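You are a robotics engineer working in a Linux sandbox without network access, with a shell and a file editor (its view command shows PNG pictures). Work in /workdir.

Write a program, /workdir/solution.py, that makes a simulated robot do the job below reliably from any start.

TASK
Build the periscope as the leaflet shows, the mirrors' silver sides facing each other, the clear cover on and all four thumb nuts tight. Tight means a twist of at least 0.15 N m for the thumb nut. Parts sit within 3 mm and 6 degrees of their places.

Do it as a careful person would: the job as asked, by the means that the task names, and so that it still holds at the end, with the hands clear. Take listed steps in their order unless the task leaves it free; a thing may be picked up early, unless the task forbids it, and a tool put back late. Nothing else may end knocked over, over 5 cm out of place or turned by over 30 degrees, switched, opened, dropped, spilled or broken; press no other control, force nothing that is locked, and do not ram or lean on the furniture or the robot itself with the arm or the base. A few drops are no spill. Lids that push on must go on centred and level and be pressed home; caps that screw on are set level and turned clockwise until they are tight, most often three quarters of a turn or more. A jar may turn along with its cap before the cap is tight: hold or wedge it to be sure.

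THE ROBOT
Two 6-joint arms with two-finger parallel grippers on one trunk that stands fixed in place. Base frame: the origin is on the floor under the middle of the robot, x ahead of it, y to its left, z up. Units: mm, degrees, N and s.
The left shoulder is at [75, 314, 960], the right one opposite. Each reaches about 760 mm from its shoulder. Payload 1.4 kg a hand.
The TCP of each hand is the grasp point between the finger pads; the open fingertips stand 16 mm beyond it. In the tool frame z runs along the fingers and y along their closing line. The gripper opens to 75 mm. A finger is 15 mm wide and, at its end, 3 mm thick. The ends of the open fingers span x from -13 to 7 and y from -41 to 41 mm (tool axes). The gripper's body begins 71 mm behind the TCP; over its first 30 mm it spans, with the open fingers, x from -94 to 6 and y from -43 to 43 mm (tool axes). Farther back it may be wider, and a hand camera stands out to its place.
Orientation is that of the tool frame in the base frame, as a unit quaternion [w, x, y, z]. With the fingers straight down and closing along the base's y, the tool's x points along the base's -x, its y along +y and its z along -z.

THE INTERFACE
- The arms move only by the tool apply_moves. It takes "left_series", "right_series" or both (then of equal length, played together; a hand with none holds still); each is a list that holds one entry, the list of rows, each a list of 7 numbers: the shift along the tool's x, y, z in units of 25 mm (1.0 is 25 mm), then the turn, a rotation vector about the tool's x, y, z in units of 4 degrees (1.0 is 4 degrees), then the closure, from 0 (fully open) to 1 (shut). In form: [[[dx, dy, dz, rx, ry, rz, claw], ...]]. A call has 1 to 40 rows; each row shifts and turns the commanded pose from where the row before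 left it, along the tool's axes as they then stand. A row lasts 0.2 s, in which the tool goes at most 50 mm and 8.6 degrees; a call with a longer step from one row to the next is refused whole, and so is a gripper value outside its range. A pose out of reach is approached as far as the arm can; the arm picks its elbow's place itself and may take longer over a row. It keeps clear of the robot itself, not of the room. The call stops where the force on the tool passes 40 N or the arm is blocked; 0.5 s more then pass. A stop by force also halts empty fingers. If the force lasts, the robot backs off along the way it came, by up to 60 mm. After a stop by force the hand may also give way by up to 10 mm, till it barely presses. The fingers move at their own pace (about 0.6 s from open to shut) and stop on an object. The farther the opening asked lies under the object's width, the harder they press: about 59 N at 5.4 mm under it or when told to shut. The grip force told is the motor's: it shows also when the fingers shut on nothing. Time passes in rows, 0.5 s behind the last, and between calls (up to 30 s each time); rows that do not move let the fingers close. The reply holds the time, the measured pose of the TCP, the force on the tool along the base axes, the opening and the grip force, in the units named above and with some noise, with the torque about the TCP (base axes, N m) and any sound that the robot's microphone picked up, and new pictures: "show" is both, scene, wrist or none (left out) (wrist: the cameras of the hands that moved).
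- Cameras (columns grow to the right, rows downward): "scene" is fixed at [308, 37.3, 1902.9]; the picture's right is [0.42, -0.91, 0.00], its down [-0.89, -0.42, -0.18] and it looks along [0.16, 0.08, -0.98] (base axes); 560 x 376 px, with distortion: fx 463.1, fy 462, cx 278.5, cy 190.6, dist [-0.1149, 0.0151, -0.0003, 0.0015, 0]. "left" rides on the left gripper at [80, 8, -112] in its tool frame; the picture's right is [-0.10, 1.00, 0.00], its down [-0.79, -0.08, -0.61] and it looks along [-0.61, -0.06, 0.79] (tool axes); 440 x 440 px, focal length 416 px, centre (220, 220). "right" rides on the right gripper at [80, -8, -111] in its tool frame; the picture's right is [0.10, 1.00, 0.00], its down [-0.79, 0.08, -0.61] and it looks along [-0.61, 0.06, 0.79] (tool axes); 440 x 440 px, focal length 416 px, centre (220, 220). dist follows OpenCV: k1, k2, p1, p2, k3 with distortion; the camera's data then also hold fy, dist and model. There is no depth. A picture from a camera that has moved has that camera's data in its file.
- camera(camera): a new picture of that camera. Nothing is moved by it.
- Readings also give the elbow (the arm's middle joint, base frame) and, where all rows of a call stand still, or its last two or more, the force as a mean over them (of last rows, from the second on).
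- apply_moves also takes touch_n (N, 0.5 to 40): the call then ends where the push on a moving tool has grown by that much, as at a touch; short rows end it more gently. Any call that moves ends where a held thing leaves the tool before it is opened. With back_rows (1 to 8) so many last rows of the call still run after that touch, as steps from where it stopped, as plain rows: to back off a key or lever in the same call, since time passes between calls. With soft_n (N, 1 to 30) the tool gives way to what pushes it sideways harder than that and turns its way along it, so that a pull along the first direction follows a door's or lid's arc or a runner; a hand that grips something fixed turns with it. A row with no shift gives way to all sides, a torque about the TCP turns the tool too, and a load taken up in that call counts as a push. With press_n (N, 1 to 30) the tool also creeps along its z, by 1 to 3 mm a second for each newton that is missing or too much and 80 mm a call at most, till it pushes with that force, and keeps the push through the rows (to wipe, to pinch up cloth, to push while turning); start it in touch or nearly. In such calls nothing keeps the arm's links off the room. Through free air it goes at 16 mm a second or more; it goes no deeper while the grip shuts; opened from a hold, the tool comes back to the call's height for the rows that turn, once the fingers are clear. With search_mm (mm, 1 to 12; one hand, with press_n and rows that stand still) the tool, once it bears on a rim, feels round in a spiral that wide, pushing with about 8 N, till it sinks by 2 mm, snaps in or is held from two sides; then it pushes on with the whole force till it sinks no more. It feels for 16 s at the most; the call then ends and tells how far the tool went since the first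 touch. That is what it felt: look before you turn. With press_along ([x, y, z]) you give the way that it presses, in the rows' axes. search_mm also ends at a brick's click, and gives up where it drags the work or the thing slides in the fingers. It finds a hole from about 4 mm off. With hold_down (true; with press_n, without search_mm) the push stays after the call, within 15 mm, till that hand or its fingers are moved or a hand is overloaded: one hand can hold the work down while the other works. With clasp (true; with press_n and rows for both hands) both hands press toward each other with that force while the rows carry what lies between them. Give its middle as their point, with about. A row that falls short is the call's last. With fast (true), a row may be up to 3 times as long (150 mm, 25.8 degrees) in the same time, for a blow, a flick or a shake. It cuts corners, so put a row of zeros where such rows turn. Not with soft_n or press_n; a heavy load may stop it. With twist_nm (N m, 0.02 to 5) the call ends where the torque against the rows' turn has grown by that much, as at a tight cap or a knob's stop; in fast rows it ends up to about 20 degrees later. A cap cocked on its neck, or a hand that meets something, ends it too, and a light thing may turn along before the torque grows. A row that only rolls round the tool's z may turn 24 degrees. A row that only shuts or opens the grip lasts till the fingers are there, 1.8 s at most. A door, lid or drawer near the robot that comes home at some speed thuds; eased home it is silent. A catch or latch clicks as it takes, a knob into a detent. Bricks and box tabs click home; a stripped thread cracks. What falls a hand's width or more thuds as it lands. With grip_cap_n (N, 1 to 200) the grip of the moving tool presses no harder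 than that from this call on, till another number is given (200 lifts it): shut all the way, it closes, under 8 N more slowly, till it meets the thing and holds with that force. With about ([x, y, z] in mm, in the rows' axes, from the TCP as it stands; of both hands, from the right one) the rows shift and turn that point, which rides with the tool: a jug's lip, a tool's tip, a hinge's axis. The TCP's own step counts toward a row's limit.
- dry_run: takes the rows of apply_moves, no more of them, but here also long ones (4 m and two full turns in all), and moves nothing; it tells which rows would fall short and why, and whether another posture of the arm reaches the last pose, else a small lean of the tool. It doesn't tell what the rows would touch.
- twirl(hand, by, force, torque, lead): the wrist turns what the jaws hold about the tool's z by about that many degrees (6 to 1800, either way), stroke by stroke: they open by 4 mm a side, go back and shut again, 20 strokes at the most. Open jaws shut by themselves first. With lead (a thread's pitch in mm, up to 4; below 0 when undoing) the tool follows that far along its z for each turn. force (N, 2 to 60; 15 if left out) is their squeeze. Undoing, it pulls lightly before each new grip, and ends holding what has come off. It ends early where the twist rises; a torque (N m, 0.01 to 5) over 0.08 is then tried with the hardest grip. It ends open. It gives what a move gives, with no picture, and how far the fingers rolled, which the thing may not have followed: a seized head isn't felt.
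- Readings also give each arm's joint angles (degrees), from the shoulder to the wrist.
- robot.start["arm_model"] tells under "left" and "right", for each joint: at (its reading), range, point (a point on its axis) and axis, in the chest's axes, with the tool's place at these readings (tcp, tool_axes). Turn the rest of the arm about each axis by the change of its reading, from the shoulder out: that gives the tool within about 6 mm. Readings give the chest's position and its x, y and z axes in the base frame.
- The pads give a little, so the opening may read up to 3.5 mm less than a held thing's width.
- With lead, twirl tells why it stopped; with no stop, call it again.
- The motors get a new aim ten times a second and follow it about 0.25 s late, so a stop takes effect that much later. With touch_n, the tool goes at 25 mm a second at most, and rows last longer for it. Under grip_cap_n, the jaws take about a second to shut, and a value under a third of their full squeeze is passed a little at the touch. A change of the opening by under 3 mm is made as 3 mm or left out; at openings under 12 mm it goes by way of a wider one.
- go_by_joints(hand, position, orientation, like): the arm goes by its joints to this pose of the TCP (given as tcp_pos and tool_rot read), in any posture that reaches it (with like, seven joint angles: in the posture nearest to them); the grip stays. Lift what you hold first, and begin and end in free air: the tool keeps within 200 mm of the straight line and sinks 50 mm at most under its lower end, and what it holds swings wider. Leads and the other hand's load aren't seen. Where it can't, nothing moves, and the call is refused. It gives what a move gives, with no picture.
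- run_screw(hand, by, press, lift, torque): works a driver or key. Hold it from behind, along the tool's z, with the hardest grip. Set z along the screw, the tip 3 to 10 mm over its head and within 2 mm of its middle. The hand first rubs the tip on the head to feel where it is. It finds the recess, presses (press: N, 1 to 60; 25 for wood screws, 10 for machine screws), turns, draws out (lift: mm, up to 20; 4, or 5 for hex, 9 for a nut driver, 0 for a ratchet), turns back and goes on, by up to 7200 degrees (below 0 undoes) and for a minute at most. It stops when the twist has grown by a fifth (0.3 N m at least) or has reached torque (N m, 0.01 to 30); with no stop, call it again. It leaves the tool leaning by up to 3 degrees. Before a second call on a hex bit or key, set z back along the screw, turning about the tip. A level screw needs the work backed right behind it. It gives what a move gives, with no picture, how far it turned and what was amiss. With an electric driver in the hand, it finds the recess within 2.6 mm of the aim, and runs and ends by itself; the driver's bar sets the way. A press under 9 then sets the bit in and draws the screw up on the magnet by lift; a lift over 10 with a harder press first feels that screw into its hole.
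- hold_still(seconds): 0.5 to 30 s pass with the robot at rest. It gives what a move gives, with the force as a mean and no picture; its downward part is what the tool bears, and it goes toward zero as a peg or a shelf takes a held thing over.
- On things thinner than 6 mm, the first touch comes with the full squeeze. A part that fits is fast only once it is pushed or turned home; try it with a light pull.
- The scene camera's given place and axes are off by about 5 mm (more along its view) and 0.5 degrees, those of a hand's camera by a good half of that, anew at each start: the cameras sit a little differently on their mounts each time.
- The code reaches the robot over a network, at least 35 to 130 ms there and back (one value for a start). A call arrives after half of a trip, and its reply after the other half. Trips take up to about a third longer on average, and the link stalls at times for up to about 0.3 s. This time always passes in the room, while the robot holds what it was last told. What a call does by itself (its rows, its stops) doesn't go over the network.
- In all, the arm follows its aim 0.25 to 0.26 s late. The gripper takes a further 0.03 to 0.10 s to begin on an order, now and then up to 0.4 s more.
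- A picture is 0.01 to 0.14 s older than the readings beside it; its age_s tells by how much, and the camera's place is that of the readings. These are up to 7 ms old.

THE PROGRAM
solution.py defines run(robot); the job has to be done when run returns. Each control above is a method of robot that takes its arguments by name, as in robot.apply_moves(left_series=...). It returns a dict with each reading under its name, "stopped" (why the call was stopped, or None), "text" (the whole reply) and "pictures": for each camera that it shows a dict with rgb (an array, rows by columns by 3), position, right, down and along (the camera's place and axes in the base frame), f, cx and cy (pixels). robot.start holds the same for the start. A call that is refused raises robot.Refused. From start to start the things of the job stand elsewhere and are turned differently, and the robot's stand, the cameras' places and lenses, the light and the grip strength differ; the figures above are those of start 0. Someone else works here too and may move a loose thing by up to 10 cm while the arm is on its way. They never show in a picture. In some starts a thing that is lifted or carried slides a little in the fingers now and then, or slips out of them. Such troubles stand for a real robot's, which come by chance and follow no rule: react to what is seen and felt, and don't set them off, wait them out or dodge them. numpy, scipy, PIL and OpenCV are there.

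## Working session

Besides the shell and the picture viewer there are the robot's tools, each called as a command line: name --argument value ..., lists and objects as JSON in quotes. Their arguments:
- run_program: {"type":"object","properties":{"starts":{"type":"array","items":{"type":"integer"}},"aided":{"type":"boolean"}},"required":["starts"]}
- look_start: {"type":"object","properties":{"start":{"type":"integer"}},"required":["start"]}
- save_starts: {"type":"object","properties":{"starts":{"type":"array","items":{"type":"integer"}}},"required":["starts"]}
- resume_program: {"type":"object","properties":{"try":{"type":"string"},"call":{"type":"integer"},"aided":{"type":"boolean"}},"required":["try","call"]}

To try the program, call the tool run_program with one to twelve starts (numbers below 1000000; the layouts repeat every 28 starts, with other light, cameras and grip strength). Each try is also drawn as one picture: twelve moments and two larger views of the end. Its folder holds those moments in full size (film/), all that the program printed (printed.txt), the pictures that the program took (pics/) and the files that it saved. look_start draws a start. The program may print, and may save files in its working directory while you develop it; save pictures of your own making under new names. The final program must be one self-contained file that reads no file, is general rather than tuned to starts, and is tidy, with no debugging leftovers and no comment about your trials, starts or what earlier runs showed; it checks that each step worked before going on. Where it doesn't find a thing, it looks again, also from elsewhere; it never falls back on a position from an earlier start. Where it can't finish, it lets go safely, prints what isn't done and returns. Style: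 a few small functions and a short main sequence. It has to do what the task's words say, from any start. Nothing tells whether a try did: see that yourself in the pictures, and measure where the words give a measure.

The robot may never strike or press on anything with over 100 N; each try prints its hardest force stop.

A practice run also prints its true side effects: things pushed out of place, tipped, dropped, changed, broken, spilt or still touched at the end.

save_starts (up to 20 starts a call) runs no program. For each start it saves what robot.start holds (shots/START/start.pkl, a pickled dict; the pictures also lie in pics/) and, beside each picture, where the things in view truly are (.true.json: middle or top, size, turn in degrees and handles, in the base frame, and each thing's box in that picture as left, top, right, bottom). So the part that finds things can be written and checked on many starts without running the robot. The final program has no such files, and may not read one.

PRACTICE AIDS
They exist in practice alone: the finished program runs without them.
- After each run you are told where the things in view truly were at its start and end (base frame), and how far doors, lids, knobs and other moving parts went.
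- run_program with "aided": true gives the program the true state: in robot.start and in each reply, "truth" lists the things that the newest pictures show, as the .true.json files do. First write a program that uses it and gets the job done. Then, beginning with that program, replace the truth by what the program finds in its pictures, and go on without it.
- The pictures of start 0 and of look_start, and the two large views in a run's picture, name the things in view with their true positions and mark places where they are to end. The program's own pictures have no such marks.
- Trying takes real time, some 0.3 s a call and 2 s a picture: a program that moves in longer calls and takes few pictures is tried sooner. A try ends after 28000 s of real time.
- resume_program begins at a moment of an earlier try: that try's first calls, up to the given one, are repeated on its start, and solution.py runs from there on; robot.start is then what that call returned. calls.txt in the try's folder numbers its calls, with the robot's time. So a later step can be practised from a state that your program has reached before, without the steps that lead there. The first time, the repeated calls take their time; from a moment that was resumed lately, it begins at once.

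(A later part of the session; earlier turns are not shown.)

```bash
cd /workdir; wc -l src/*.py; cat src/a_base.py src/b_see.py
```

```text
  333 src/a_base.py
  472 src/b_see.py
  165 src/c_things.py
  249 src/d_move.py
  224 src/e_parts.py
  332 src/f_nuts.py
   50 src/g_main.py
 1825 total
"""Builds the periscope: walls, panes, mirrors, cover, thumb nuts.

Lengths are in mm and angles in degrees; poses are 4 x 4 matrices.  The hand cameras do all the
seeing.  Every picture of the board or the rack also refines the arms' joint offsets.
"""
from contextlib import suppress
from itertools import chain, product

import cv2
import numpy as np
from numpy.linalg import inv, norm
from scipy.ndimage import binary_dilation
from scipy.spatial.transform import Rotation

TABLE, TRAY_TOP = 740.0, 757.0
THICK, HEIGHT, SUNK = 8.0, 58.0, 10.0
LENGTH = {"end wall": 63.0, "long wall": 137.0, "pane": 75.0, "mirror": 70.0}
# In the leaflet's order.  A mirror's silver side is to face along its groove's y.
GROOVES = [(kind, s * x, s * y, angle + 90 - 90 * s) for kind, x, y, angle in (
    ("end wall", 104, 0, 90), ("long wall", -39.5, 39, 0), ("pane", 70.5, 39, 180),
    ("mirror", 66, 0, 45)) for s in (1, -1)]
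SLOTS = [("long wall", 104, 0, 90), ("long wall", 52, 0, 90)] + [
    (kind, x, y, 90) for kind, x in (("end wall", 0), ("pane", -52), ("mirror", -104))
    for y in (52, -52)]
STUDS, STUD_TOP = list(product((119, -119), (49, -49))), 65.5
# Outline of a finger in the tool frame, with y counted from its pad.
FINGER_BACK = np.array([[5.8, 2.8, 14.5], [5.91, 7.48, -12.03], [6.14, 19.45, -41.11]])
FINGER_PAD = np.array([[4, .15, 15.42], [-5.25, .12, 15.38], [-17.92, .11, 1.12],
                       [-45.13, 1.92, -29.38]])
TIP = 15.5
UP, HALF_TURN = np.array([0.0, 0.0, 1.0]), np.arange(-90, 90, 4)


class Failed(Exception):
    """A step did not work."""


# ---------------------------------------------------------------- geometry

def pose(position=(0, 0, 0), rotation=np.eye(3)):
    T = np.eye(4)
    T[:3, :3], T[:3, 3] = rotation, position
    return T


def shift(x=0.0, y=0.0, z=0.0):
    return pose((x, y, z))


def turn(x=0.0, y=0.0, z=0.0):
    return pose(rotation=cv2.Rodrigues(np.radians([x, y, z]))[0])


def twist(T):
    return np.r_[T[:3, 3], Rotation.from_matrix(T[:3, :3]).as_rotvec(degrees=True)]


def untwist(v):
    return shift(*v[:3]) @ turn(*v[3:])


def gap(A, B):
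    """Shift and turn from pose A to pose B, along the base axes."""
    return np.r_[B[:3, 3] - A[:3, 3], twist(B @ inv(A))[3:]]


def nudged(T, v):
    return pose(T[:3, 3] + v[:3], (turn(*v[3:]) @ T)[:3, :3])


def apply(T, points):
    """Points moved by a pose, or a list of them by each pose of an array."""
    origin = T[:3, 3] if T.ndim == 2 else T[..., None, :3, 3]
    return np.asarray(points, float) @ T[..., :3, :3].swapaxes(-1, -2) + origin


def level(place, z):
    """The pose at height z for a place (x, y, yaw), or for an array of places."""
    x, y, yaw = np.moveaxis(np.asarray(place, float), -1, 0)
    c, s, o = np.cos(np.radians(yaw)), np.sin(np.radians(yaw)), 0 * x
    rows = [[c, -s, o, x], [s, c, o, y], [o, o, o + 1, o + z], [o, o, o, o + 1]]
    return np.moveaxis(np.array(rows), (0, 1), (-2, -1))


def unit(v):
    return v / (norm(v, axis=-1, keepdims=True) + 1e-12)


def wrap(angle, period=360):
    return (angle + period / 2) % period - period / 2


def bearing(v):
    return np.degrees(np.arctan2(v[1], v[0]))


def facing(azimuth, lean=0.0):
    """Fingers down, the camera looking toward azimuth; lean swings the fingertips that way."""
    return turn(z=azimuth) @ turn(y=180 - lean)


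def raised(T, by):
    return shift(z=by) @ T


def corners(half):
    return np.array(list(product((1, -1), repeat=3))) * half


def clearance(points, blocks):
    """How far lists of points keep from blocks: (pose of the top, half sizes, rounding)."""
    least = np.full(points.shape[:-2], np.inf)
    for T, half, rounding in blocks:
        local = apply(inv(T), points)
        beyond = abs(local[..., :2]) - half[:2]
        aside = norm(np.maximum(beyond, 0), axis=-1) + np.minimum(beyond.max(-1), 0) - rounding
        least = np.minimum(least, np.maximum(aside, local[..., 2]).min(-1))
    return least


def hand_outline(opening):
    """Points on the gripper's body, the camera and the fingers, in the tool frame."""
    points = list(product((6, -44, -94), (-43, 0, 43), (-71, -101)))
    points += [(x, y, z) for x, z in ((95, -100), (109, -118)) for y in (-29, -8, 13)]
    for z in TIP - np.array([0, 3, 7, 14, 21, 28, 36, 45]):
        far = np.interp(-z, -FINGER_PAD[1:, 2], FINGER_PAD[1:, 0])
        thick = np.interp(-z, -FINGER_BACK[:, 2], FINGER_BACK[:, 1])
        points += [(x, side * (opening / 2 + y), z)
                   for x, y, side in product((6, far / 2, far), (0, thick), (1, -1))]
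    return np.array(points)


# ---------------------------------------------------------------- the arms

class Arm:
    """One arm.  Poses are true poses: the readings corrected by the joint offsets."""

    # From the shoulder out: each joint's place in the link before it, and its axis.
    LINKS = [((0, 0, 0), 2), ((20, 0, 0), 1), ((0, 0, 264), 1), ((-60, 0, 245), 1),
             ((0, 0, 74), 0), ((0, 0, 0), 2)]
    TOOL = np.array([44, 0, 166.3])
    SAG = np.array([0, .05, .3, .4, 1, 0])

    def __init__(self, robot, side, errors):
        self.robot, self.side, self.offsets, self.mount_error = robot, side, errors[:6], errors[6:]
        self.root = np.r_[robot.start["arm_model"][side]["point"][0][:2],
                          robot.start["chest position"][2]]
        self.claw, self.balance = 0.0, np.ones(3, np.float32)
        self.origin = None  # where the hand took what it carries
        self.take(robot.start)
        self.command = self.reading
        camera = robot.start["pictures"][side]
        axes = Rotation.from_matrix(np.c_[camera["right"], camera["down"], camera["along"]])
        self.given_mount = inv(self.reading) @ pose(camera["position"], axes.as_matrix())

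    def chain(self, q):
        """The tool's pose and each joint's axis and place."""
        T, axes, points = pose(self.root), [], []
        for (place, k), angle in zip(self.LINKS, q):
            T = T @ pose(place, turn(*np.eye(3)[k] * angle)[:3, :3])
            axes.append(T[:3, k])
            points.append(T[:3, 3])
        return T @ pose(self.TOOL), np.array(axes), np.array(points)

    def solve(self, T):
        """The joint angles for a pose or an array of poses, and the span from shoulder to wrist."""
        axes = T[..., :3, :3]
        x, y, z = np.moveaxis(T[..., :3, 3] - axes @ self.TOOL - self.root, -1, 0)
        out = bearing([x, y])
        axes = np.moveaxis(level(np.stack([x, y, -out], -1), 0)[..., :3, :3] @ axes, (-2, -1), (0, 1))
        pitch = wrap(bearing(axes[::-2, 2]) - 150) + 150
        ahead = np.hypot(x, y) - 20 - 74 * np.sin(np.radians(pitch))
        above = z - 74 * np.cos(np.radians(pitch))
        span, upper, fore = np.hypot(ahead, above), 264, np.hypot(60, 245)
        bend = np.arccos(np.clip((span ** 2 - upper ** 2 - fore ** 2) / (2 * upper * fore), -1, 1))
        shoulder = bearing([above, ahead]) - bearing([upper + fore * np.cos(bend),
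                                                      fore * np.sin(bend)])
        elbow = np.degrees(bend) + bearing([245, 60])
        return np.stack([out, shoulder, elbow, pitch - shoulder - elbow,
                         -np.degrees(np.arcsin(axes[1, 2])), bearing(axes[1, 1::-1])], -1), span

    def sag(self, q):
        T, axes, at = self.chain(q)
        loads = [(apply(T, [-20, 0, -110]), 1), (at[3], .5), ((at[2] + at[3]) / 2, .8),
                 (at[2], .8), ((at[1] + at[2]) / 2, 1)]
        levers = [sum((p - at[j]) * kg for p, kg in loads[:n])
                  for j, n in enumerate((5, 5, 3, 1, 1, 1))]
        return self.SAG * (axes * np.cross(levers, -0.0098 * UP)).sum(1)

    def joints_for(self, T):
        """The joint readings at which the tool truly has pose T."""
        q = self.solve(T)[0] - self.offsets
        return q - self.sag(q)

    def room(self, *poses):
        """The degrees that the tightest joint has to spare at these poses (or arrays of them)."""
        q, span = self.solve(np.array(poses))
        _, _, elbow, pitch, yaw, roll = np.moveaxis(q - self.offsets, -1, 0)
        return np.min([(515.5 - span) / 2, 150 - elbow, elbow - 17.5, 88 - abs(pitch),
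                       70 - abs(yaw), 118 - abs(roll)], axis=(0, 1))

    @property
    def pose(self):
        return self.chain(self.bent + self.offsets)[0]

    @property
    def mount(self):
        return self.given_mount @ untwist(self.mount_error)

    def take(self, reply):
        """Keeps the readings of a reply."""
        self.reply = reply
        w, x, y, z = reply[self.side + "_tool_rot"]
        self.reading = pose(reply[self.side + "_tcp_pos"],
                            Rotation.from_quat([x, y, z, w]).as_matrix())
        self.q = self.solve(self.reading)[0]
        self.bent = self.q + self.sag(self.q)
        self.opening = reply[self.side + "_opening"]
        self.force = np.array(reply[self.side + "_force"])
        return reply

    def play(self, path, still=0, **options):
        """Commands the tool through a list of poses in the readings' terms."""
        rows, last = [], self.command
        for T in list(path) + [path[-1]] * still:
            rows.append([*map(float, twist(inv(last) @ T) / np.repeat([25, 4], 3)), self.claw])
            last = T
        for first in range(0, len(rows), 40):
            series = {self.side + "_series": [rows[first:first + 40]]}
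            reply = self.take(self.robot.apply_moves(**series, **options))
            cut_short = reply["stopped"] or "out of reach" in reply["text"]
            self.command = self.reading if cut_short else last
            if self.origin is not None and self.opening < 3:
                self.origin = None
                raise Failed(f"the {self.side} hand lost what it carried")
            if cut_short:
                break
        return reply

    def line(self, start, end, step):
        way = gap(start, end)
        count = int(max(norm(way[:3]) / step, norm(way[3:]) / 7)) + 1
        return [nudged(start, way * (k + 1) / count) for k in range(count)]

    def reading_for(self, T):
        return self.chain(self.joints_for(T))[0]

    def move(self, *poses, step=25, **options):
        """Goes along straight lines."""
        path = [self.command]
        for T in poses:
            path += self.line(path[-1], self.reading_for(T), step)
        return self.play(path[1:], **options)

    def travel(self, T):
        """Goes through free air, turning the way that the joints allow."""
        self.follow()
        start, end = self.solve(self.command)[0], self.joints_for(T)
        lowest = min(self.command[2, 3], self.chain(end)[0][2, 3])
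        path = [self.command]
        for share in np.linspace(0, 1, int(abs(end - start).max() / 6) + 2)[1:]:
            point = self.chain(start + (end - start) * share)[0]
            point[2, 3] = max(point[2, 3], lowest)
            path += self.line(path[-1], point, 40)
        if self.play(path[1:])["stopped"]:
            raise Failed(f"the {self.side} arm was stopped on its way")
        slack = gap(self.reading, path[-1])
        if norm(slack[:3]) > 6 or norm(slack[3:]) > 2:
            self.command = self.reading
            self.move(T)
        self.follow()

    def follow(self):
        """The robot's own command is never told, but a free hand rests close to it."""
        self.command = nudged(self.command, gap(self.command, self.reading) / 2)

    def settle(self, T, within=0.5, tries=5):
        """Goes to T and works the joints' friction out."""
        goal = self.reading_for(T)
        self.move(T, step=8)
        for _ in range(tries):
            miss = gap(self.reading, goal)
            if norm(miss[:2]) < within and abs(miss[2]) < 2 and norm(miss[3:]) < within:
                break
            aim = nudged(self.command, miss * [0.8, 0.8, 0.6, 0.8, 0.8, 0.8])
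            if norm(gap(goal, aim)[:3]) > 7:
                return
            self.play(self.line(self.command, aim, 8))
        self.command = self.reading

    def haul(self, way):
        """Drags a load along a way, bending the soft wrist against it as far as it gives."""
        bend = np.zeros(6)
        for k, T in enumerate([*way[::2], *[way[-1]] * 5]):
            q = self.joints_for(T)
            self.play(self.line(self.command, self.chain(q + bend)[0], 8))
            if k >= len(way) / 2 and norm(gap(T, self.pose)[:2]) < 3:
                break
            bend[3:] = np.clip(bend + 0.7 * (q - self.q), -18, 18)[3:]

    def relax(self):
        """Stops pushing on whatever the tool touches."""
        self.play(self.line(self.command, self.reading, 8))

    def grip(self, opening, force=200):
        self.claw = float(np.clip(1 - opening / 75, 0, 1))
        self.play([self.command], still=1, grip_cap_n=force)
        return self.opening

    def above(self, T, height):
        """T raised, and leaning outward as far as the arm needs to get there."""
        axis = unit(np.cross(T[:3, 3] - self.root, UP))
        poses = np.array([nudged(T, np.r_[UP * height, axis * lean]) for lean in range(0, 45, 3)])
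        return poses[np.minimum(self.room(poses), 3).argmax()]

    def aimed(self, target, distance, orientation):
        """The pose from which the camera sees target between the fingertips."""
        camera = orientation @ self.mount
        sight = unit(apply(orientation, [0, 0, TIP]) - camera[:3, 3])
        return shift(*(target - camera[:3, 3] - sight * distance)) @ orientation

    def look(self):
        self.take(self.robot.hold_still(seconds=0.5))
        return View(self, self.robot.camera(camera=self.side)["pictures"][self.side])

    def look_at(self, target, distance, aside=0, lowest=TABLE + 100):
        """A view of a point, as nearly from above as the arm can get it."""
        out = bearing(target - self.root)
        poses = np.array([self.aimed(target, distance, facing(out + aside * share, lean))
                          for share in (1, 0.5) for lean in range(0, 41, 5)])
        poses[:, 2, 3] = np.maximum(poses[:, 2, 3], lowest)
        self.travel(self.above(poses[np.minimum(self.room(poses), 3).argmax()], 0))
        return self.look()


# ---------------------------------------------------------------- pictures

def sample(image, pixels):
    """Values of an image at any array of pixel positions; NaN outside it."""
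    flat = np.asarray(pixels, np.float32).reshape(-1, 2)
    padded = np.pad(flat, ((0, -len(flat) % 1024 + 1024), (0, 0))).reshape(-1, 1024, 2)
    values = cv2.remap(image, padded, None, cv2.INTER_LINEAR, borderValue=(np.nan,) * 4)
    return values.reshape(-1, *image.shape[2:])[:len(flat)].reshape(
        pixels.shape[:-1] + image.shape[2:])


def traits(rgb):
    """How much each colour looks like each kind of thing; a step of 1 is a clear difference."""
< truncated lines 358-511 >
... offset[:, None], (fall[best] > 0.6) & (merit[best] > 0), in_view


def fit(view, edges, frame, mean, spread, reaches, start=None, image=None):
    """Moves the parameters of frame(v) until the edges lie on the picture's.

    Returns them, their covariance, and how many points agree out of how many in view."""
    image = view.clear if image is None else image
    v, prior = np.array(mean if start is None else start, float), inv(spread)
    if not len(edges.rows):
        return v, spread, 0, 0
    points, blur = edges.rows[:, :3], edges.rows[:, 10]
    for reach in reaches:
        at, normal = edges.drawn(view, frame(v))
        found, good, in_view = edges.seek(image, at, normal, reach)

        def misses(v):
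            return ((view.pixels(frame(v), points) - found) * normal).sum(1) * good

        J = np.array([misses(v + d) - misses(v) for d in np.eye(len(v)) * 0.01]).T * 100
        miss = misses(v)
        for _ in range(4):
            weight = good / (1 + (miss / (reach / 3)) ** 2) ** 2 / (0.8 * blur) ** 2
            information = J.T @ (J * weight[:, None]) + prior
            step = -np.linalg.solve(information, J.T @ (weight * miss) + prior @ (v - mean))
            v, miss = v + step, miss + J @ step
    return v, inv(information), int((good & in_view & (abs(miss) < 1.3)).sum()), int(in_view.sum())


# ---------------------------------------------------------------- the board and the rack

def part_half(kind):
    return np.array([LENGTH[kind], THICK, HEIGHT]) / 2


class Tray:
    """A wooden plate on the table.  Its frame lies in the middle of its top."""

    def __init__(self, name, place, size, slots=(), filled=False, studs=()):
        self.name, self.place, self.slots, self.studs = name, place, slots, studs
        self.half, self.top = np.array(size) / 2, TABLE + size[2]
        self.filled, self.covered, self.nuts = [filled] * len(slots), False, {}
        self.seen = None

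    @property
    def pose(self):
        return level(self.place, self.top)

    @property
    def block(self):
        return self.pose, self.half, 0

    def seat(self, k):
        """The pose of the part that stands in slot k, in the tray's frame."""
        _, x, y, angle = self.slots[k]
        return shift(x, y, HEIGHT / 2 - SUNK) @ turn(z=angle)

    def solids(self):
        """The boxes that stand on the tray: pose and half sizes."""
        boxes = [(self.seat(k), part_half(slot[0]))
                 for k, slot in enumerate(self.slots) if self.filled[k]]
        boxes += [(shift(*stud, STUD_TOP / 2), np.array([3, 3, STUD_TOP / 2])) for stud in self.studs]
        boxes += [(shift(*stud, 66), np.array([12, 12, 12])) for stud in self.nuts]
        return boxes + [(COVER_SEAT @ HANDLE_PLACE, HANDLE)] * self.covered

    def edges(self, eye):
        edges = Edges()
        for k, (kind, x, y, angle) in enumerate(self.slots):
            if self.filled[k]:
                half = part_half(kind) - UP * SUNK / 2
                edges.add_box(raised(self.seat(k), SUNK / 2), half, eye, kind, 2.0, rounded=1.0)
            else:
                rim = shift(x, y) @ turn(z=angle)
                for a, b, out in rectangle(rim, part_half(kind) + 0.55):
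                    edges.add(a, b, out, "dark")
        edges.add_box(shift(z=-self.half[2]), self.half, eye, "wood", 2.0, floor=True,
                      spacing=6 if self.slots else 3)
        for x, y in self.studs:
            foot = np.array([x, y, 0.0])
            across = unit(np.cross(foot - eye, UP))
            for out in (across, -across):
                edges.add(foot + out * 3 + UP * 6, foot + out * 3 + UP * 62, out, "steel")
        for T, half in self.solids():
            edges.hide(T, half + 1.0, eye)
        return edges

    def layers(self):
        """For a search from above: (trait, height, points that should show it)."""
        layers = {}
        for k, (kind, x, y, angle) in enumerate(self.slots):
            line = np.outer(np.arange(3 - LENGTH[kind] / 2, LENGTH[kind] / 2, 4), [1, 0, 0])
            keys = [(kind, 44), (kind, 30)] if self.filled[k] else [("dark", 0)]
            for key in keys:
                layers.setdefault(key, []).extend(apply(self.seat(k), line)[:, :2])
        if self.covered:
            layers["handle", 78] = np.concatenate([ring(HANDLE - inset) for inset in (3, 7)])
        if not self.slots:
            layers = {("wood", 0): ring(self.half - 9), ("table", 0): ring(self.half + 12)}
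        return [(trait, self.top + z, np.array(points)) for (trait, z), points in layers.items()]


def rectangle(T, half):
    """The four sides of a rectangle: both ends and the outward direction."""
    ends = apply(T, corners([*half[:2], 0])[[0, 4, 6, 2]])
    return [(a, b, unit(np.cross(b - a, T[:3, 2]))) for a, b in zip(ends, np.roll(ends, -1, 0))]


def ring(half, spacing=5):
    """Points (x, y) around a rectangle."""
    return np.concatenate([np.linspace(a, b, int(norm(b - a) / spacing) + 1, endpoint=False)
                           for a, b, _ in rectangle(np.eye(4), half)])[:, :2]


def likeness(view, kind):
    """An image that is near 1 where the picture shows a kind of thing and 0 elsewhere."""
    dark, _, wood, yellow, green, _, red, _ = np.moveaxis(
        traits(cv2.GaussianBlur(view.rgb, (0, 0), 0.8)), -1, 0)
    around = traits(cv2.morphologyEx(view.rgb, cv2.MORPH_CLOSE, np.ones((23, 23), np.uint8)))
    signs = {
        "dark": [(dark - around[..., TRAIT["dark"]]) / 2, around[..., TRAIT["wood"]] - 1],
        "end wall": [2 * (yellow - 3.2), red < 1.4],
        "long wall": [2 * (green - 0.6), red < 1.4],
        "mirror": [2 * (red - 1.7)],
        "pane": [0 * red],
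        "wood": [2 * (wood - 1.3), 4 * (1.2 - red)],
        "table": [2 * (1.7 - wood)],
        "handle": [6 * (red - 0.68), 3.4 - yellow],
        "not handle": [6 * (0.85 - red)]}[kind]
    image = np.prod(np.clip(signs, 0, 1), axis=0) * ~np.isnan(view.clear[..., 0])
    return image.astype(np.float32)


def search(views, layers, yaws, tips=(0,), away=(), cell=4.0):
    """The likeliest places (x, y, yaw) of a pattern in some views, each with the camera's tip."""
    middle = np.mean([view.ground(view.centre, TRAY_TOP)[:2] for view in views], axis=0)
    grid = np.dstack(np.meshgrid(*[np.arange(-80, 81) * cell] * 2)) + middle
    images = {kind: [likeness(view, kind) for view in views] for kind, _, _ in layers}
    reach = int(max(norm(points, axis=1).max() for _, _, points in layers) / cell) + 1
    found = []
    for tip in tips:
        plans = [cv2.GaussianBlur(np.max([view.from_above(image, z, grid, tip) for view, image
                                          in zip(views, images[kind])], axis=0), (0, 0), 1.0)
                 for kind, z, _ in layers]
        for yaw in yaws:
            score = 0
            for plan, (_, _, points) in zip(plans, layers):
                kernel = np.zeros((2 * reach + 1,) * 2, np.float32)
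                cells = (points @ turn(z=yaw)[:2, :2].T / cell).round().astype(int) + reach
                np.add.at(kernel, (cells[:, 1], cells[:, 0]), 1)
                score = score + cv2.filter2D(plan, -1, kernel, borderType=cv2.BORDER_CONSTANT)
            for tray in away:
                score[norm(grid - tray.place[:2], axis=2) < 150] = 0
            best = np.unravel_index(score.argmax(), score.shape)
            found.append((score[best], np.r_[grid[best], yaw], tip))
    guesses = []
    for _, place, tip in sorted(found, key=lambda f: -f[0]):
        if all(norm(place - other) > 10 or tip != other_tip for other, other_tip in guesses):
            guesses.append((place, tip))
    return guesses[:6]


class Bench:
    """Both arms' errors and the places of the board and the rack, estimated together."""

    def __init__(self, robot):
        self.robot, self.state = robot, np.zeros(33)
        arm_spread = [1.5, 3, 3, 4, 2.5, 3, 2.5, 2.5, 2.5, 0.2, 0.2, 0.2]
        self.spread = np.diag(np.r_[arm_spread * 2, [100, 100, 50] * 3] ** 2)
        self.left = Arm(robot, "left", self.state[:12])
        self.right = Arm(robot, "right", self.state[12:24])
        self.board = Tray("board", self.state[24:27], (262, 120, 17), GROOVES, False, STUDS)
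        self.rack = Tray("rack", self.state[27:30], (260, 210, 17), SLOTS, True)
        self.mat = Tray("cover's board", self.state[30:], (270, 210, 12))
        self.span = {self.left: np.arange(12), self.right: np.arange(12, 24),
                     self.board: np.arange(24, 27), self.rack: np.arange(27, 30),
                     self.mat: np.arange(30, 33)}
        self.cover, self.pulled, self.mirror_turned, self.spots = None, np.zeros(3), {}, []
        for arm in (self.left, self.right):
            self.tie_offsets(arm)

    @property
    def home(self):
        """Where the rack would be if the robot had not moved it."""
        return self.rack.place - self.pulled

    @property
    def front(self):
        """The table reaches at least as far forward as the trays that were found on it."""
        return max(self.home[0] - 125, self.mat.place[0] - 155)

    def tie_offsets(self, arm):
        """Amid its workspace an arm's offsets turn the tool but hardly shift it."""
        T = pose(arm.root + [300, 0, -80]) @ facing(0)
        q, span = arm.solve(T)[0], self.span[arm][:6]
        _, axes, points = arm.chain(q)
        J = np.radians(np.cross(axes, T[:3, 3] - points)).T / 3.0
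        spread = inv(inv(self.spread[np.ix_(span, span)]) + J.T @ J)
        self.absorb(span, -spread @ J.T @ J @ arm.sag(q), spread)

    def loosen(self, tray, by):
        """Allows for the tray having moved by about so many mm."""
        span = self.span[tray]
        self.spread[span, span] += np.square([by, by, by / 2])

    def absorb(self, span, values, spread):
        """Takes over a new estimate of a part of the state."""
        before = self.spread[np.ix_(span, span)]
        gain = self.spread[:, span] @ inv(before)
        self.state += gain @ (values - self.state[span])
        self.spread += gain @ (spread - before) @ gain.T

    def find_mount(self, view):
        """Measures where the camera sits on the hand, from the outline of the open fingers."""
        arm, edges = view.arm, Edges()
        for side, (line, outward) in product((1, -1), ((FINGER_BACK, 1), (FINGER_PAD, -1))):
            line = (line + [0, view.opening / 2, 0]) * [1, side, 1]
            for a, b in zip(line, line[1:]):
                edges.add(a, b, [0, outward * side, 0], "dark", 0.8, spacing=2)
        given, span = inv(arm.given_mount), self.span[arm][6:]
        trials = np.array(list(product(np.arange(-8, 8.1), repeat=3)))
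        at = view.pixels(given, edges.rows[:, None, :3] - trials @ given[:3, :3])
        best = trials[edges.contrast(view.rgb, at, edges.drawn(view, given)[1]).sum(0).argmax()]
        v, spread, agree, seen = fit(
            view, edges, lambda v: inv(arm.given_mount @ untwist(v)), self.state[span],
            self.spread[np.ix_(span, span)], (5, 3, 2), np.r_[best, 0, 0, 0], view.rgb)
        if agree > 0.8 * seen:
            self.absorb(span, v, spread)
        return agree > 0.8 * seen

    def register(self, view, tray, held=None, guess=None):
        """Fits a tray to a view; returns the number of agreeing points and a way to accept it."""
        arm = view.arm
        span = np.r_[self.span[arm], self.span[tray]]
        place, tip = (tray.place.copy(), 0) if guess is None else guess
        mean = np.r_[self.state[span[:12]], place, np.zeros(6)]
        spread = np.diag(np.r_[np.zeros(15), np.repeat([0.8, 0.25], 3) ** 2])
        spread[:15, :15] = self.spread[np.ix_(span, span)]
        if guess is not None:
            spread[12:15, 12:15] += np.diag([100, 100, 50]) ** 2

        def frame(v):
            tool = arm.chain(view.bent + v[:6])[0] @ untwist(v[15:])
            return inv(tool @ arm.given_mount @ untwist(v[6:12])) @ level(v[12:15], tray.top)

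        def model(v):
            camera = inv(frame(v))
            edges = tray.edges(camera[:3, 3])
            if held is not None:
                edges.hide(camera @ inv(arm.mount) @ held[0], held[1], camera[:3, 3])
            return edges

        def toward(T, v):
            """The likeliest parameters near v that give the tray pose T in the camera."""
            for _ in range(2):
                back = inv(frame(v))
                J = np.array([twist(back @ frame(v + d)) for d in np.eye(21) * 0.01]).T * 100
                v = v + spread @ J.T @ inv(J @ spread @ J.T + 0.01 * np.eye(6)) @ twist(back @ T)
            return v

        v = toward(turn(x=-tip) @ frame(mean), mean) if tip else mean
        edges = model(v)
        aside = edges.best_shift(view, frame(v), 18) / view.f
        v = toward(shift(*aside * frame(v)[2, 3]) @ frame(v), v)
        v = fit(view, edges, frame, mean, spread, (9, 6) if guess is None else (14, 9, 6), v)[0]
        v, after, agree, seen = fit(view, model(v), frame, mean, spread, (4, 3, 2), v)
        surprise = (v - mean) @ inv(spread) @ (v - mean)

        def accept():
            tray.place[:] = place
            self.spread[np.ix_(span, span)] = spread[:15, :15]
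            self.absorb(span, v[:15], after[:15, :15])
            tray.seen = view.camera @ frame(v)

        known = tray.covered or held or (guess is None and tray.slots)
        enough = max(35, 0.4 * seen) if known else max(60, 0.55 * seen)
        return agree if agree > enough and surprise < 150 else 0, accept

    def measure(self, view, tray, held=None, anywhere=True):
        """Finds a tray in a view, first where it was, then anywhere."""
        results = [self.register(view, tray, held)] if tray.seen is not None else []
        if not results or not results[0][0] and anywhere:
            pitch = self.span[view.arm][1:4]
            unsure = self.spread[np.ix_(pitch, pitch)].sum() > 2
            yaws = tray.place[2] + HALF_TURN
            if tray is self.rack and tray.seen is None:
                yaws = np.r_[yaws, yaws + 180]
            guesses = search([view], tray.layers(), yaws, (-6, -3, 0, 3, 6) if unsure else (0,))
            results = [self.register(view, tray, held, guess) for guess in guesses]
        agree, accept = max(results, key=lambda result: result[0])
        if agree:
            accept()
        return agree > 0

    def find_mat(self, views):
        """Finds the cover's board, which a single view may not tell from other wood."""
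        guesses = search(views, self.mat.layers(), HALF_TURN, away=(self.board, self.rack))
        results = [[self.register(view, self.mat, guess=guess) for view in views] for guess in guesses]
        best = max(results, key=lambda result: sum(agree for agree, _ in result))
        if sum(agree > 0 for agree, _ in best) < 2:
            return False
        max(best, key=lambda result: result[0])[1]()
        for view in views:
            self.measure(view, self.mat, anywhere=False)
        return True
```

```bash
cd /workdir; cat src/c_things.py
```

```text
# ---------------------------------------------------------------- the cover and the nuts

PLATE, HANDLE, ROUND = np.array([131, 60, 3.0]), np.array([40, 11, 13.0]), 4.0
COVER_SEAT, HANDLE_PLACE = shift(z=HEIGHT - SUNK), shift(z=2 * PLATE[2] + HANDLE[2])
# A nut's frame lies in the middle of its body, z toward its flat side.  Radius, bottom and top:
NUT_BODY, NUT_COLLAR, NUT_HOLE = (12.8, -6.5, 6.5), (7.5, -11.5, -6.5), 3.3


def locate(views, model, T, spread, reaches=(10, 6)):
    """Refines the pose of a thing whose edges are model(eye); also tells the share that agrees."""
    v, spread, shares = np.zeros(6), np.diag(np.square(spread)), []
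    for view in views:
        before, mean = inv(view.camera) @ T, v
        for stage in (reaches, (4, 3, 2)):
            edges = model(inv(before @ untwist(v))[:3, 3])
            v, after, agree, seen = fit(view, edges, lambda v: before @ untwist(v), mean, spread,
                                        stage, v)
        spread = after + np.diag(np.repeat([1.0, 0.3], 3) ** 2)
        shares.append(agree / max(seen, 0.5 * len(edges.rows), 1))
    return T @ untwist(v), np.mean(shares)


def slid(view, model, T):
    """A pose shifted on its level to where the picture shows the thing's outline."""
    seen = inv(view.camera) @ T
    pixel = view.pixels(seen, np.zeros(3)) + model(inv(seen)[:3, 3]).best_shift(view, seen, 26)
    return pose(view.ground(pixel, T[2, 3]), T[:3, :3])


def in_hand(views, model, hold, masked=True):
    """The tool's pose in the frame of the thing it holds, which may have slid away from hold."""
    def frame(v):
        return inv(hold @ untwist(v) @ views[0].arm.mount)

    def estimate(view):
        image, fits = view.clear if masked else view.rgb, []
        for z, pitch in product((0, -4, -8), (0, -5, 5)):
            v = fit(view, edges, frame, np.zeros(6), spread, (12, 6, 3, 2), [0, 0, z, 0, pitch, 0],
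                    image)[0]
            at, normal = edges.drawn(view, frame(v))
            contrast = np.average(edges.contrast(image, at[:, None], normal)[:, 0],
                                  weights=1 / edges.rows[:, 10])
            fits.append((contrast - 0.005 * v @ inv(spread) @ v, v))
        say('   estimate', *max(fits, key=lambda f: f[0]))
        show(view, edges, frame(max(fits, key=lambda f: f[0])[1]), 'hand')
        return max(fits, key=lambda f: f[0])[1]

    edges = model(inv(frame(np.zeros(6)))[:3, 3])
    spread = np.diag(np.square([3, 0.3, 4, 0.3, 2.5, 0.3]))
    return hold @ untwist(np.median([estimate(view) for view in views], axis=0))


def held_part_edges(kind, hold, eye):
    """The outline of a part, as far as it stands clear of the fingers that hold it."""
    edges = Edges()
    edges.add_box(np.eye(4), part_half(kind), eye, kind, rounded=1.5, floor=True, spacing=1)
    ends = abs(edges.rows[:, 4]) > 0.9
    edges.rows[~ends, 10] = 3
    edges.rows = edges.rows[ends | (apply(inv(hold), edges.rows[:, :3])[:, 0] > 12)]
    return edges


def red_side(view, T):
    """Whether the mirror at pose T has its red back toward its own +y (1) or -y (-1)."""
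    side = np.sign(apply(inv(T), view.camera[:3, 3])[1])
    face = [(x, side * THICK / 2, z) for x, z in product(range(-24, 25, 6), range(0, 22, 4))]
    red = np.nanmean(sample(likeness(view, "mirror"), view.pixels(inv(view.camera) @ T, face)))
    return side if red > 0.5 else -side


def seating(view, tray, k):
    """How the part in slot k stands off its seat, and how well the picture shows it."""
    kind, seat = tray.slots[k][0], tray.seat(k)

    def model(eye):
        edges = Edges()
        edges.add_box(shift(z=SUNK / 2), part_half(kind) - UP * SUNK / 2, eye, kind, rounded=1.0,
                      spacing=2)
        for T, half in tray.solids():
            edges.hide(inv(seat) @ T, half + 1.0, eye)
        return edges

    T, share = locate([view], model, tray.seen @ seat, [0.5, 0.4, 4, 2, 3, 0.3], (14, 9, 6))
    return twist(inv(tray.seen @ seat) @ T), share


def cover_edges(eye):
    """The cover's frame lies in the middle of its plate's underside."""
    edges = Edges()
    edges.add_box(shift(z=PLATE[2]), PLATE, eye, "steel", 1.5, floor=True, spacing=6)
    edges.hide(HANDLE_PLACE, HANDLE + 1, eye)
    edges.add_box(HANDLE_PLACE, HANDLE, eye, "wood", rounded=ROUND, floor=True, spacing=2.5)
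    return edges


def find_cover(view):
    """The cover's pose, or None."""
    inside = np.concatenate([ring(HANDLE - inset, 4) for inset in (3, 7)])
    layers = [("handle", TABLE + 38, inside), ("not handle", TABLE + 38, ring(HANDLE + 24))]
    fits = [locate([view], cover_edges, shift(*place[:2], TABLE + 12) @ turn(z=place[2]),
                   [8, 8, 3, 3, 3, 4], (14, 9, 6))
            for place, _ in search([view], layers, HALF_TURN)]
    T, share = max(fits, key=lambda f: f[1])
    return T if share > 0.6 else None


def nut_edges(eye):
    edges = Edges()
    for radius, low, high in (NUT_BODY, NUT_COLLAR):
        edges.add_circle(radius, low, "dark", bulge=-1)
        edges.add_circle(radius, high, "dark", bulge=1)
        for side in (1, -1) if norm(eye[:2]) > radius else ():
            out = turn(z=bearing(eye) + side * np.degrees(np.arccos(radius / norm(eye[:2]))))[:3, 0]
            edges.add(out * radius + UP * low, out * radius + UP * high, out, "dark", spacing=2)
    points, along, outward = edges.rows[:, :3], edges.rows[:, 3:6], edges.rows[:, 6:9]
    sight = unit(points - eye)
    aside = unit(np.cross(sight, along))
    aside *= np.sign((aside * outward).sum(1, keepdims=True))
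    rays = (points + aside * 0.5)[:, None] + sight[:, None] * np.arange(-30, 30, 0.5)[:, None]
    for radius, low, high in (NUT_BODY, NUT_COLLAR):
        inside = (norm(rays[..., :2], axis=2) < radius) & (rays[..., 2] > low) & (rays[..., 2] < high)
        edges.rows[inside.any(1), 10] = 0
    edges.rows = edges.rows[edges.rows[:, 10] > 0]
    if abs(unit(eye)[2]) > 0.3:
        edges.add_circle(NUT_HOLE, NUT_BODY[2] if eye[2] > 0 else NUT_COLLAR[1], "dark", count=20)
    return edges


def dark_spots(view):
    """Pixels at the middles of dark grey patches that are about as large as a nut."""
    rgb = cv2.GaussianBlur(view.rgb, (0, 0), 1.0)
    around = cv2.morphologyEx(rgb[..., 0].copy(), cv2.MORPH_CLOSE, np.ones((95, 95)))
    dark = (rgb[..., 0] < 0.6 * around) & (abs(rgb[..., 0] - rgb[..., 2]) < 0.17 * around)
    dark = (dark & ~np.isnan(view.clear[..., 0])).astype(np.uint8)
    depth = cv2.distanceTransform(np.pad(dark, 1), cv2.DIST_L2, 5)[1:-1, 1:-1]
    spots = []
    while depth.max() > 4:
        pixel = np.array(np.unravel_index(depth.argmax(), depth.shape)[::-1])
        radius = view.f * 13 / norm(view.ground(pixel, TABLE + 15) - view.camera[:3, 3])
        if 0.45 * radius < depth.max() < 1.25 * radius:
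            spots.append(pixel)
        cv2.circle(depth, pixel, int(max(1.4 * radius, 1.5 * depth.max())), 0, -1)
    return spots


def rest_height(tilt):
    """How high the middle of a nut's body is when it touches the ground at some tilt."""
    across, along = np.sin(np.radians(tilt)), np.cos(np.radians(tilt))
    return max(radius * across - z * along for radius, *ends in (NUT_BODY, NUT_COLLAR) for z in ends)


def find_nut(views, pixel, grounds):
    """The pose of the nut that a pixel of the last view shows on one of some grounds, or None."""
    ways = [(0, 0, [5, 5, 2, 0.01, 0.01]), (180, 0, [5, 5, 2, 0.01, 0.01])]
    ways += [(tilt, heading, spread) for heading in range(0, 360, 30)
             for tilt, spread in ((90, [2, 5, 5, 15, 0.01]), (40, [4, 5, 4, 15, 10]))]
    fits = []
    for ground, (tilt, heading, spread) in product(grounds, ways):
        T = pose(views[-1].ground(pixel, ground + rest_height(tilt))) @ turn(z=heading) @ turn(y=tilt)
        T, share = locate(views, nut_edges, slid(views[-1], nut_edges, T), [*spread, 0.01], (8, 6))
        fits.append((share - 0.05 * (tilt == 40), T))
    share, T = max(fits, key=lambda f: f[0])
    return T if share > 0.6 else None
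```

```bash
cd /workdir; cat src/d_move.py
```

```text
# ---------------------------------------------------------------- looking around

# Where the hands look from: x, y, azimuth.  The right hand's are mirrored.
LOOKOUTS = [(300, 300, 0), (330, 130, -20), (330, 260, -55), (330, 350, 25), (400, 340, 15),
            (280, 150, -55), (330, 40, -40), (250, 340, 45), (230, 250, -10)]


def rest(arm):
    """Takes an arm out of the other's way."""
    T = shift(210, 1.15 * arm.root[1], 990) @ facing(0)
    if norm(gap(arm.pose, T)[:3]) > 40:
        arm.travel(T)


def choose(bench, arm):
    rest(bench.left if arm is bench.right else bench.right)
    return arm


def sweep(bench, arm):
    """Yields views of one half of the table."""
    side = np.sign(choose(bench, arm).root[1])
    for x, y, azimuth in LOOKOUTS:
        arm.travel(arm.above(shift(x, side * y, 990) @ facing(side * azimuth), 0))
        yield arm.look()


def calibrate(bench, arm):
    """Measures the camera's colour cast and its place on the hand."""
    for view in sweep(bench, arm):
        if bench.find_mount(view):
            arm.balance = view.balance()
            return
    raise Failed(f"the {arm.side} camera does not show the fingers clearly")


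def find_tray(bench, arm, tray, held=None):
    """Finds a tray anew: from around where it was, then from everywhere; returns the view."""
    around = (arm.look_at(tray.pose[:3, 3], 360, aside) for aside in (0, 40, -40))
    for view in chain(around if tray.seen is not None else (), sweep(bench, arm)):
        if bench.measure(view, tray, held):
            return view
    raise Failed(f"the {tray.name} is not to be seen")


def survey(bench):
    left, right, board, rack = bench.left, bench.right, bench.board, bench.rack
    calibrate(bench, left)
    find_tray(bench, left, rack)
    for aside in (30, -30):
        view = left.look_at(rack.pose[:3, 3], 330, aside)
        if bench.measure(view, rack):
            for k in np.flatnonzero([slot[0] == "mirror" for slot in SLOTS]):
                bench.mirror_turned[k] = red_side(view, rack.pose @ rack.seat(k)) > 0
    if not bench.mirror_turned:
        raise Failed("the mirrors are not to be seen")
    calibrate(bench, right)
    with suppress(Failed):
        find_tray(bench, right, board)
    for arm in (left, right):
        find_tray(bench, choose(bench, arm), board)
        for aside in (40, -40):
            bench.measure(arm.look_at(board.pose[:3, 3], 310, aside), board)
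    look_for_mat(bench)
    look_for_cover(bench)


def look_for_mat(bench):
    views = []
    for view in sweep(bench, bench.right):
        views.append(view)
        if len(views) >= 4 and bench.find_mat(views):
            return
    raise Failed("the cover's board is not to be seen")


def look_for_cover(bench):
    arm, middle = choose(bench, bench.right), bench.mat.pose[:3, 3]
    if bench.cover is not None:
        view = arm.look_at(bench.cover[:3, 3], 300)
        cover, share = locate([view], cover_edges, bench.cover, [5, 5, 3, 2, 2, 2], (14, 9, 6))
        if share > 0.65:
            bench.cover = cover
            return
    for x, y in ((0, 40), (-90, 90), (70, 90), (-80, -60), (70, -60), (-40, 200)):
        cover = find_cover(arm.look_at(middle + [x, y, 0], 320))
        if cover is not None:
            bench.cover = cover
            return
    raise Failed("the cover is not to be seen")


def approach(bench, arm, tray, T, heights, held=None):
    """Comes down over a pose T in a tray's frame; returns the views, one from each height."""
    for _ in range(3):
        if arm.room(tray.pose @ T) < 0:
            break
        arm.travel(arm.above(tray.pose @ T, heights[0]))
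        views = []
        for k, height in enumerate(heights):
            before = tray.pose @ T
            if k:
                way = np.linspace(heights[k - 1], height, 4)[1:]
                arm.move(*[arm.above(tray.seen @ T, h) for h in way])
            views.append(arm.look())
            if not bench.measure(views[-1], tray, held, anywhere=False) or norm(
                    gap(before, tray.pose @ T)[:3]) > 12:
                leave(arm, max(heights[0], 100) - height)
                find_tray(bench, arm, tray, held)
                break
        else:
            return views
    raise Failed(f"the {tray.name} is not where the arm can work on it")


def leave(arm, height):
    """Rises from where the hand is."""
    start = arm.pose
    arm.move(*[arm.above(start, h) for h in np.linspace(0, height, 6)[1:]])


# ---------------------------------------------------------------- sliding the board and the rack

def part_hold(flip, lean):
    """The tool's pose in the frame of a wall, pane or mirror that it holds by the top."""
    return turn(z=flip) @ shift(-4, 0, HEIGHT / 2 - 20 + TIP) @ facing(0, lean)


def cover_hold(flip, lean):
    return turn(z=flip) @ shift(-4, 0, 2 * PLATE[2] + 6 + TIP) @ facing(0, lean)


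def handholds(tray):
    """Ways to take hold of a tray: the tool's pose in its frame, the width held, the opening."""
    ways = list(product((0, 10, 20), (0, 180)))
    if tray.covered:
        return [(COVER_SEAT @ cover_hold(flip, lean), 2 * HANDLE[1], 45) for lean, flip in ways]
    if any(tray.filled):
        return [(tray.seat(k) @ part_hold(flip, lean), THICK, 30) for lean, flip in ways
                for k in np.flatnonzero(tray.filled)]
    rim = list(product((0, 10, 20), (0, 180), (-10, -35, 12)))
    rim += [(lean, flip, x) for lean in (0, 10, 20, 30) for flip, x in ((0, -55), (180, 55))]
    return [(turn(z=side) @ shift(x, 51.75, -7) @ facing(flip, lean) @ shift(z=-TIP), 16.5, 21.5)
            for lean, flip, x in rim for side in (0, 180)]


def route(bench, tray, suits):
    """The shortest free way, as a list of places, to a place whose pose suits; or None."""
    blocks = [other.block for other in (bench.board, bench.rack, bench.mat) if other is not tray]
    if tray is bench.board:
        blocks.append((shift(-35) @ level(bench.home, TRAY_TOP), bench.rack.half + [35, 0, 0], 0))
    if not bench.board.covered:
        blocks.append((raised(bench.cover, 30), PLATE, 0))
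    steps = [np.arange(-20, 21) * 10, np.arange(-20, 21) * 10, np.arange(-32, 33) * 6]
    places = np.stack(np.meshgrid(*steps, indexing="ij"), -1) + tray.place
    outline = np.pad(ring(tray.half, 20), ((0, 0), (0, 1)))
    clear = np.array([clearance(apply(level(slab, TABLE), outline), blocks) for slab in places])
    start = (20, 20, 32)
    on_table = (places[..., 0] > min(bench.front, tray.place[0]) - 1) & (
        places[..., 0] < max(bench.home[0], tray.place[0]) + 1)
    free = on_table & (clear > min(12, clear[start] - 2))
    front = np.zeros_like(free)
    front[start] = True
    wave = np.where(front, 0, -1)
    while front.any():
        cells = np.argwhere(front & (clear > 12))
        good = cells[suits(level(places[tuple(cells.T)], tray.top))] if len(cells) else []
        if len(good):
            way = [good[norm(good - start, axis=1).argmin()]]
            for count in range(wave.max() - 1, -1, -1):
                near = np.argwhere(wave == count)
                near = near[abs(near - way[-1]).max(1) == 1]
                straight = start + (way[-1] - start) * count / (count + 1)
                way.append(near[norm(near - straight, axis=1).argmin()])
            return places[tuple(np.array(way[::-1]).T)]
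        front = binary_dilation(front, np.ones((3, 3, 3))) & free & (wave < 0)
        wave[front] = wave.max() + 1
    return None


def drag(bench, tray, places):
    """Slides a tray along as much of a way as one grip allows."""
    poses, options = level(places, tray.top), []
    for arm, (T, width, opening) in product((bench.left, bench.right), handholds(tray)):
        room = np.minimum.accumulate(arm.room(poses @ T, raised(poses @ T, 20)))
        count = int((room > 3).sum())
        options.append(((count, min(room[count - 1], 10)), arm, T, width, opening))
    (count, _), arm, T, width, opening = max(options, key=lambda option: option[0])
    if count < 2:
        raise Failed(f"the {tray.name} is out of reach")
    choose(bench, arm).claw = 0.0
    approach(bench, arm, tray, T, (115, 40))
    start = tray.place.copy()
    if norm(start - places[0]) > 15:
        return leave(arm, 75)
    grasp(arm, tray.seen @ T, width, opening)
    arm.haul(poses[1:count] @ inv(poses[0]) @ arm.pose)
    end = arm.pose @ inv(T)
    tray.place[:] = *end[:2, 3], start[2] + wrap(bearing(end[:, 0]) - start[2])
    bench.loosen(tray, 6)
    release(arm, opening, 115)
    arm.claw = 0.0
    find_tray(bench, arm, tray)
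    if tray is bench.rack:
        bench.pulled += tray.place - start


def bring(bench, tray, *wishes):
    """Slides a tray until wish(its pose, degrees to spare) holds, for the first wish it can meet."""
    for wish in wishes:
        for _ in range(6):
            if wish(tray.pose[None], 2.5)[0]:
                return
            way = route(bench, tray, lambda poses: wish(poses, 6))
            if way is None:
                break
            drag(bench, tray, way)
    raise Failed(f"the {tray.name} could not be brought into reach")


def grasp(arm, T, width, opening):
    """Comes in along the fingers to T and grips a thing of this width."""
    arm.claw = 1 - opening / 75
    arm.move(T @ shift(z=-27), still=3)
    for goal in (T @ shift(z=-12), T):
        arm.settle(goal, 0.6, 3)
        miss = twist(inv(goal) @ arm.pose)
        if norm(miss[:2]) > 3.5 or miss[2] < -4.5:
            break
    else:
        if width - 3.5 < arm.grip(0) < width + 1.5:
            return
    release(arm, opening, 100)
    raise Failed("the grip missed")


def lift(arm, height):
    arm.origin = arm.pose
    arm.move(arm.above(arm.origin, 12), step=8)
    leave(arm, height - 12)


def release(arm, opening, height):
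    arm.origin = None
    arm.relax()
    arm.grip(opening)
    leave(arm, height)
```

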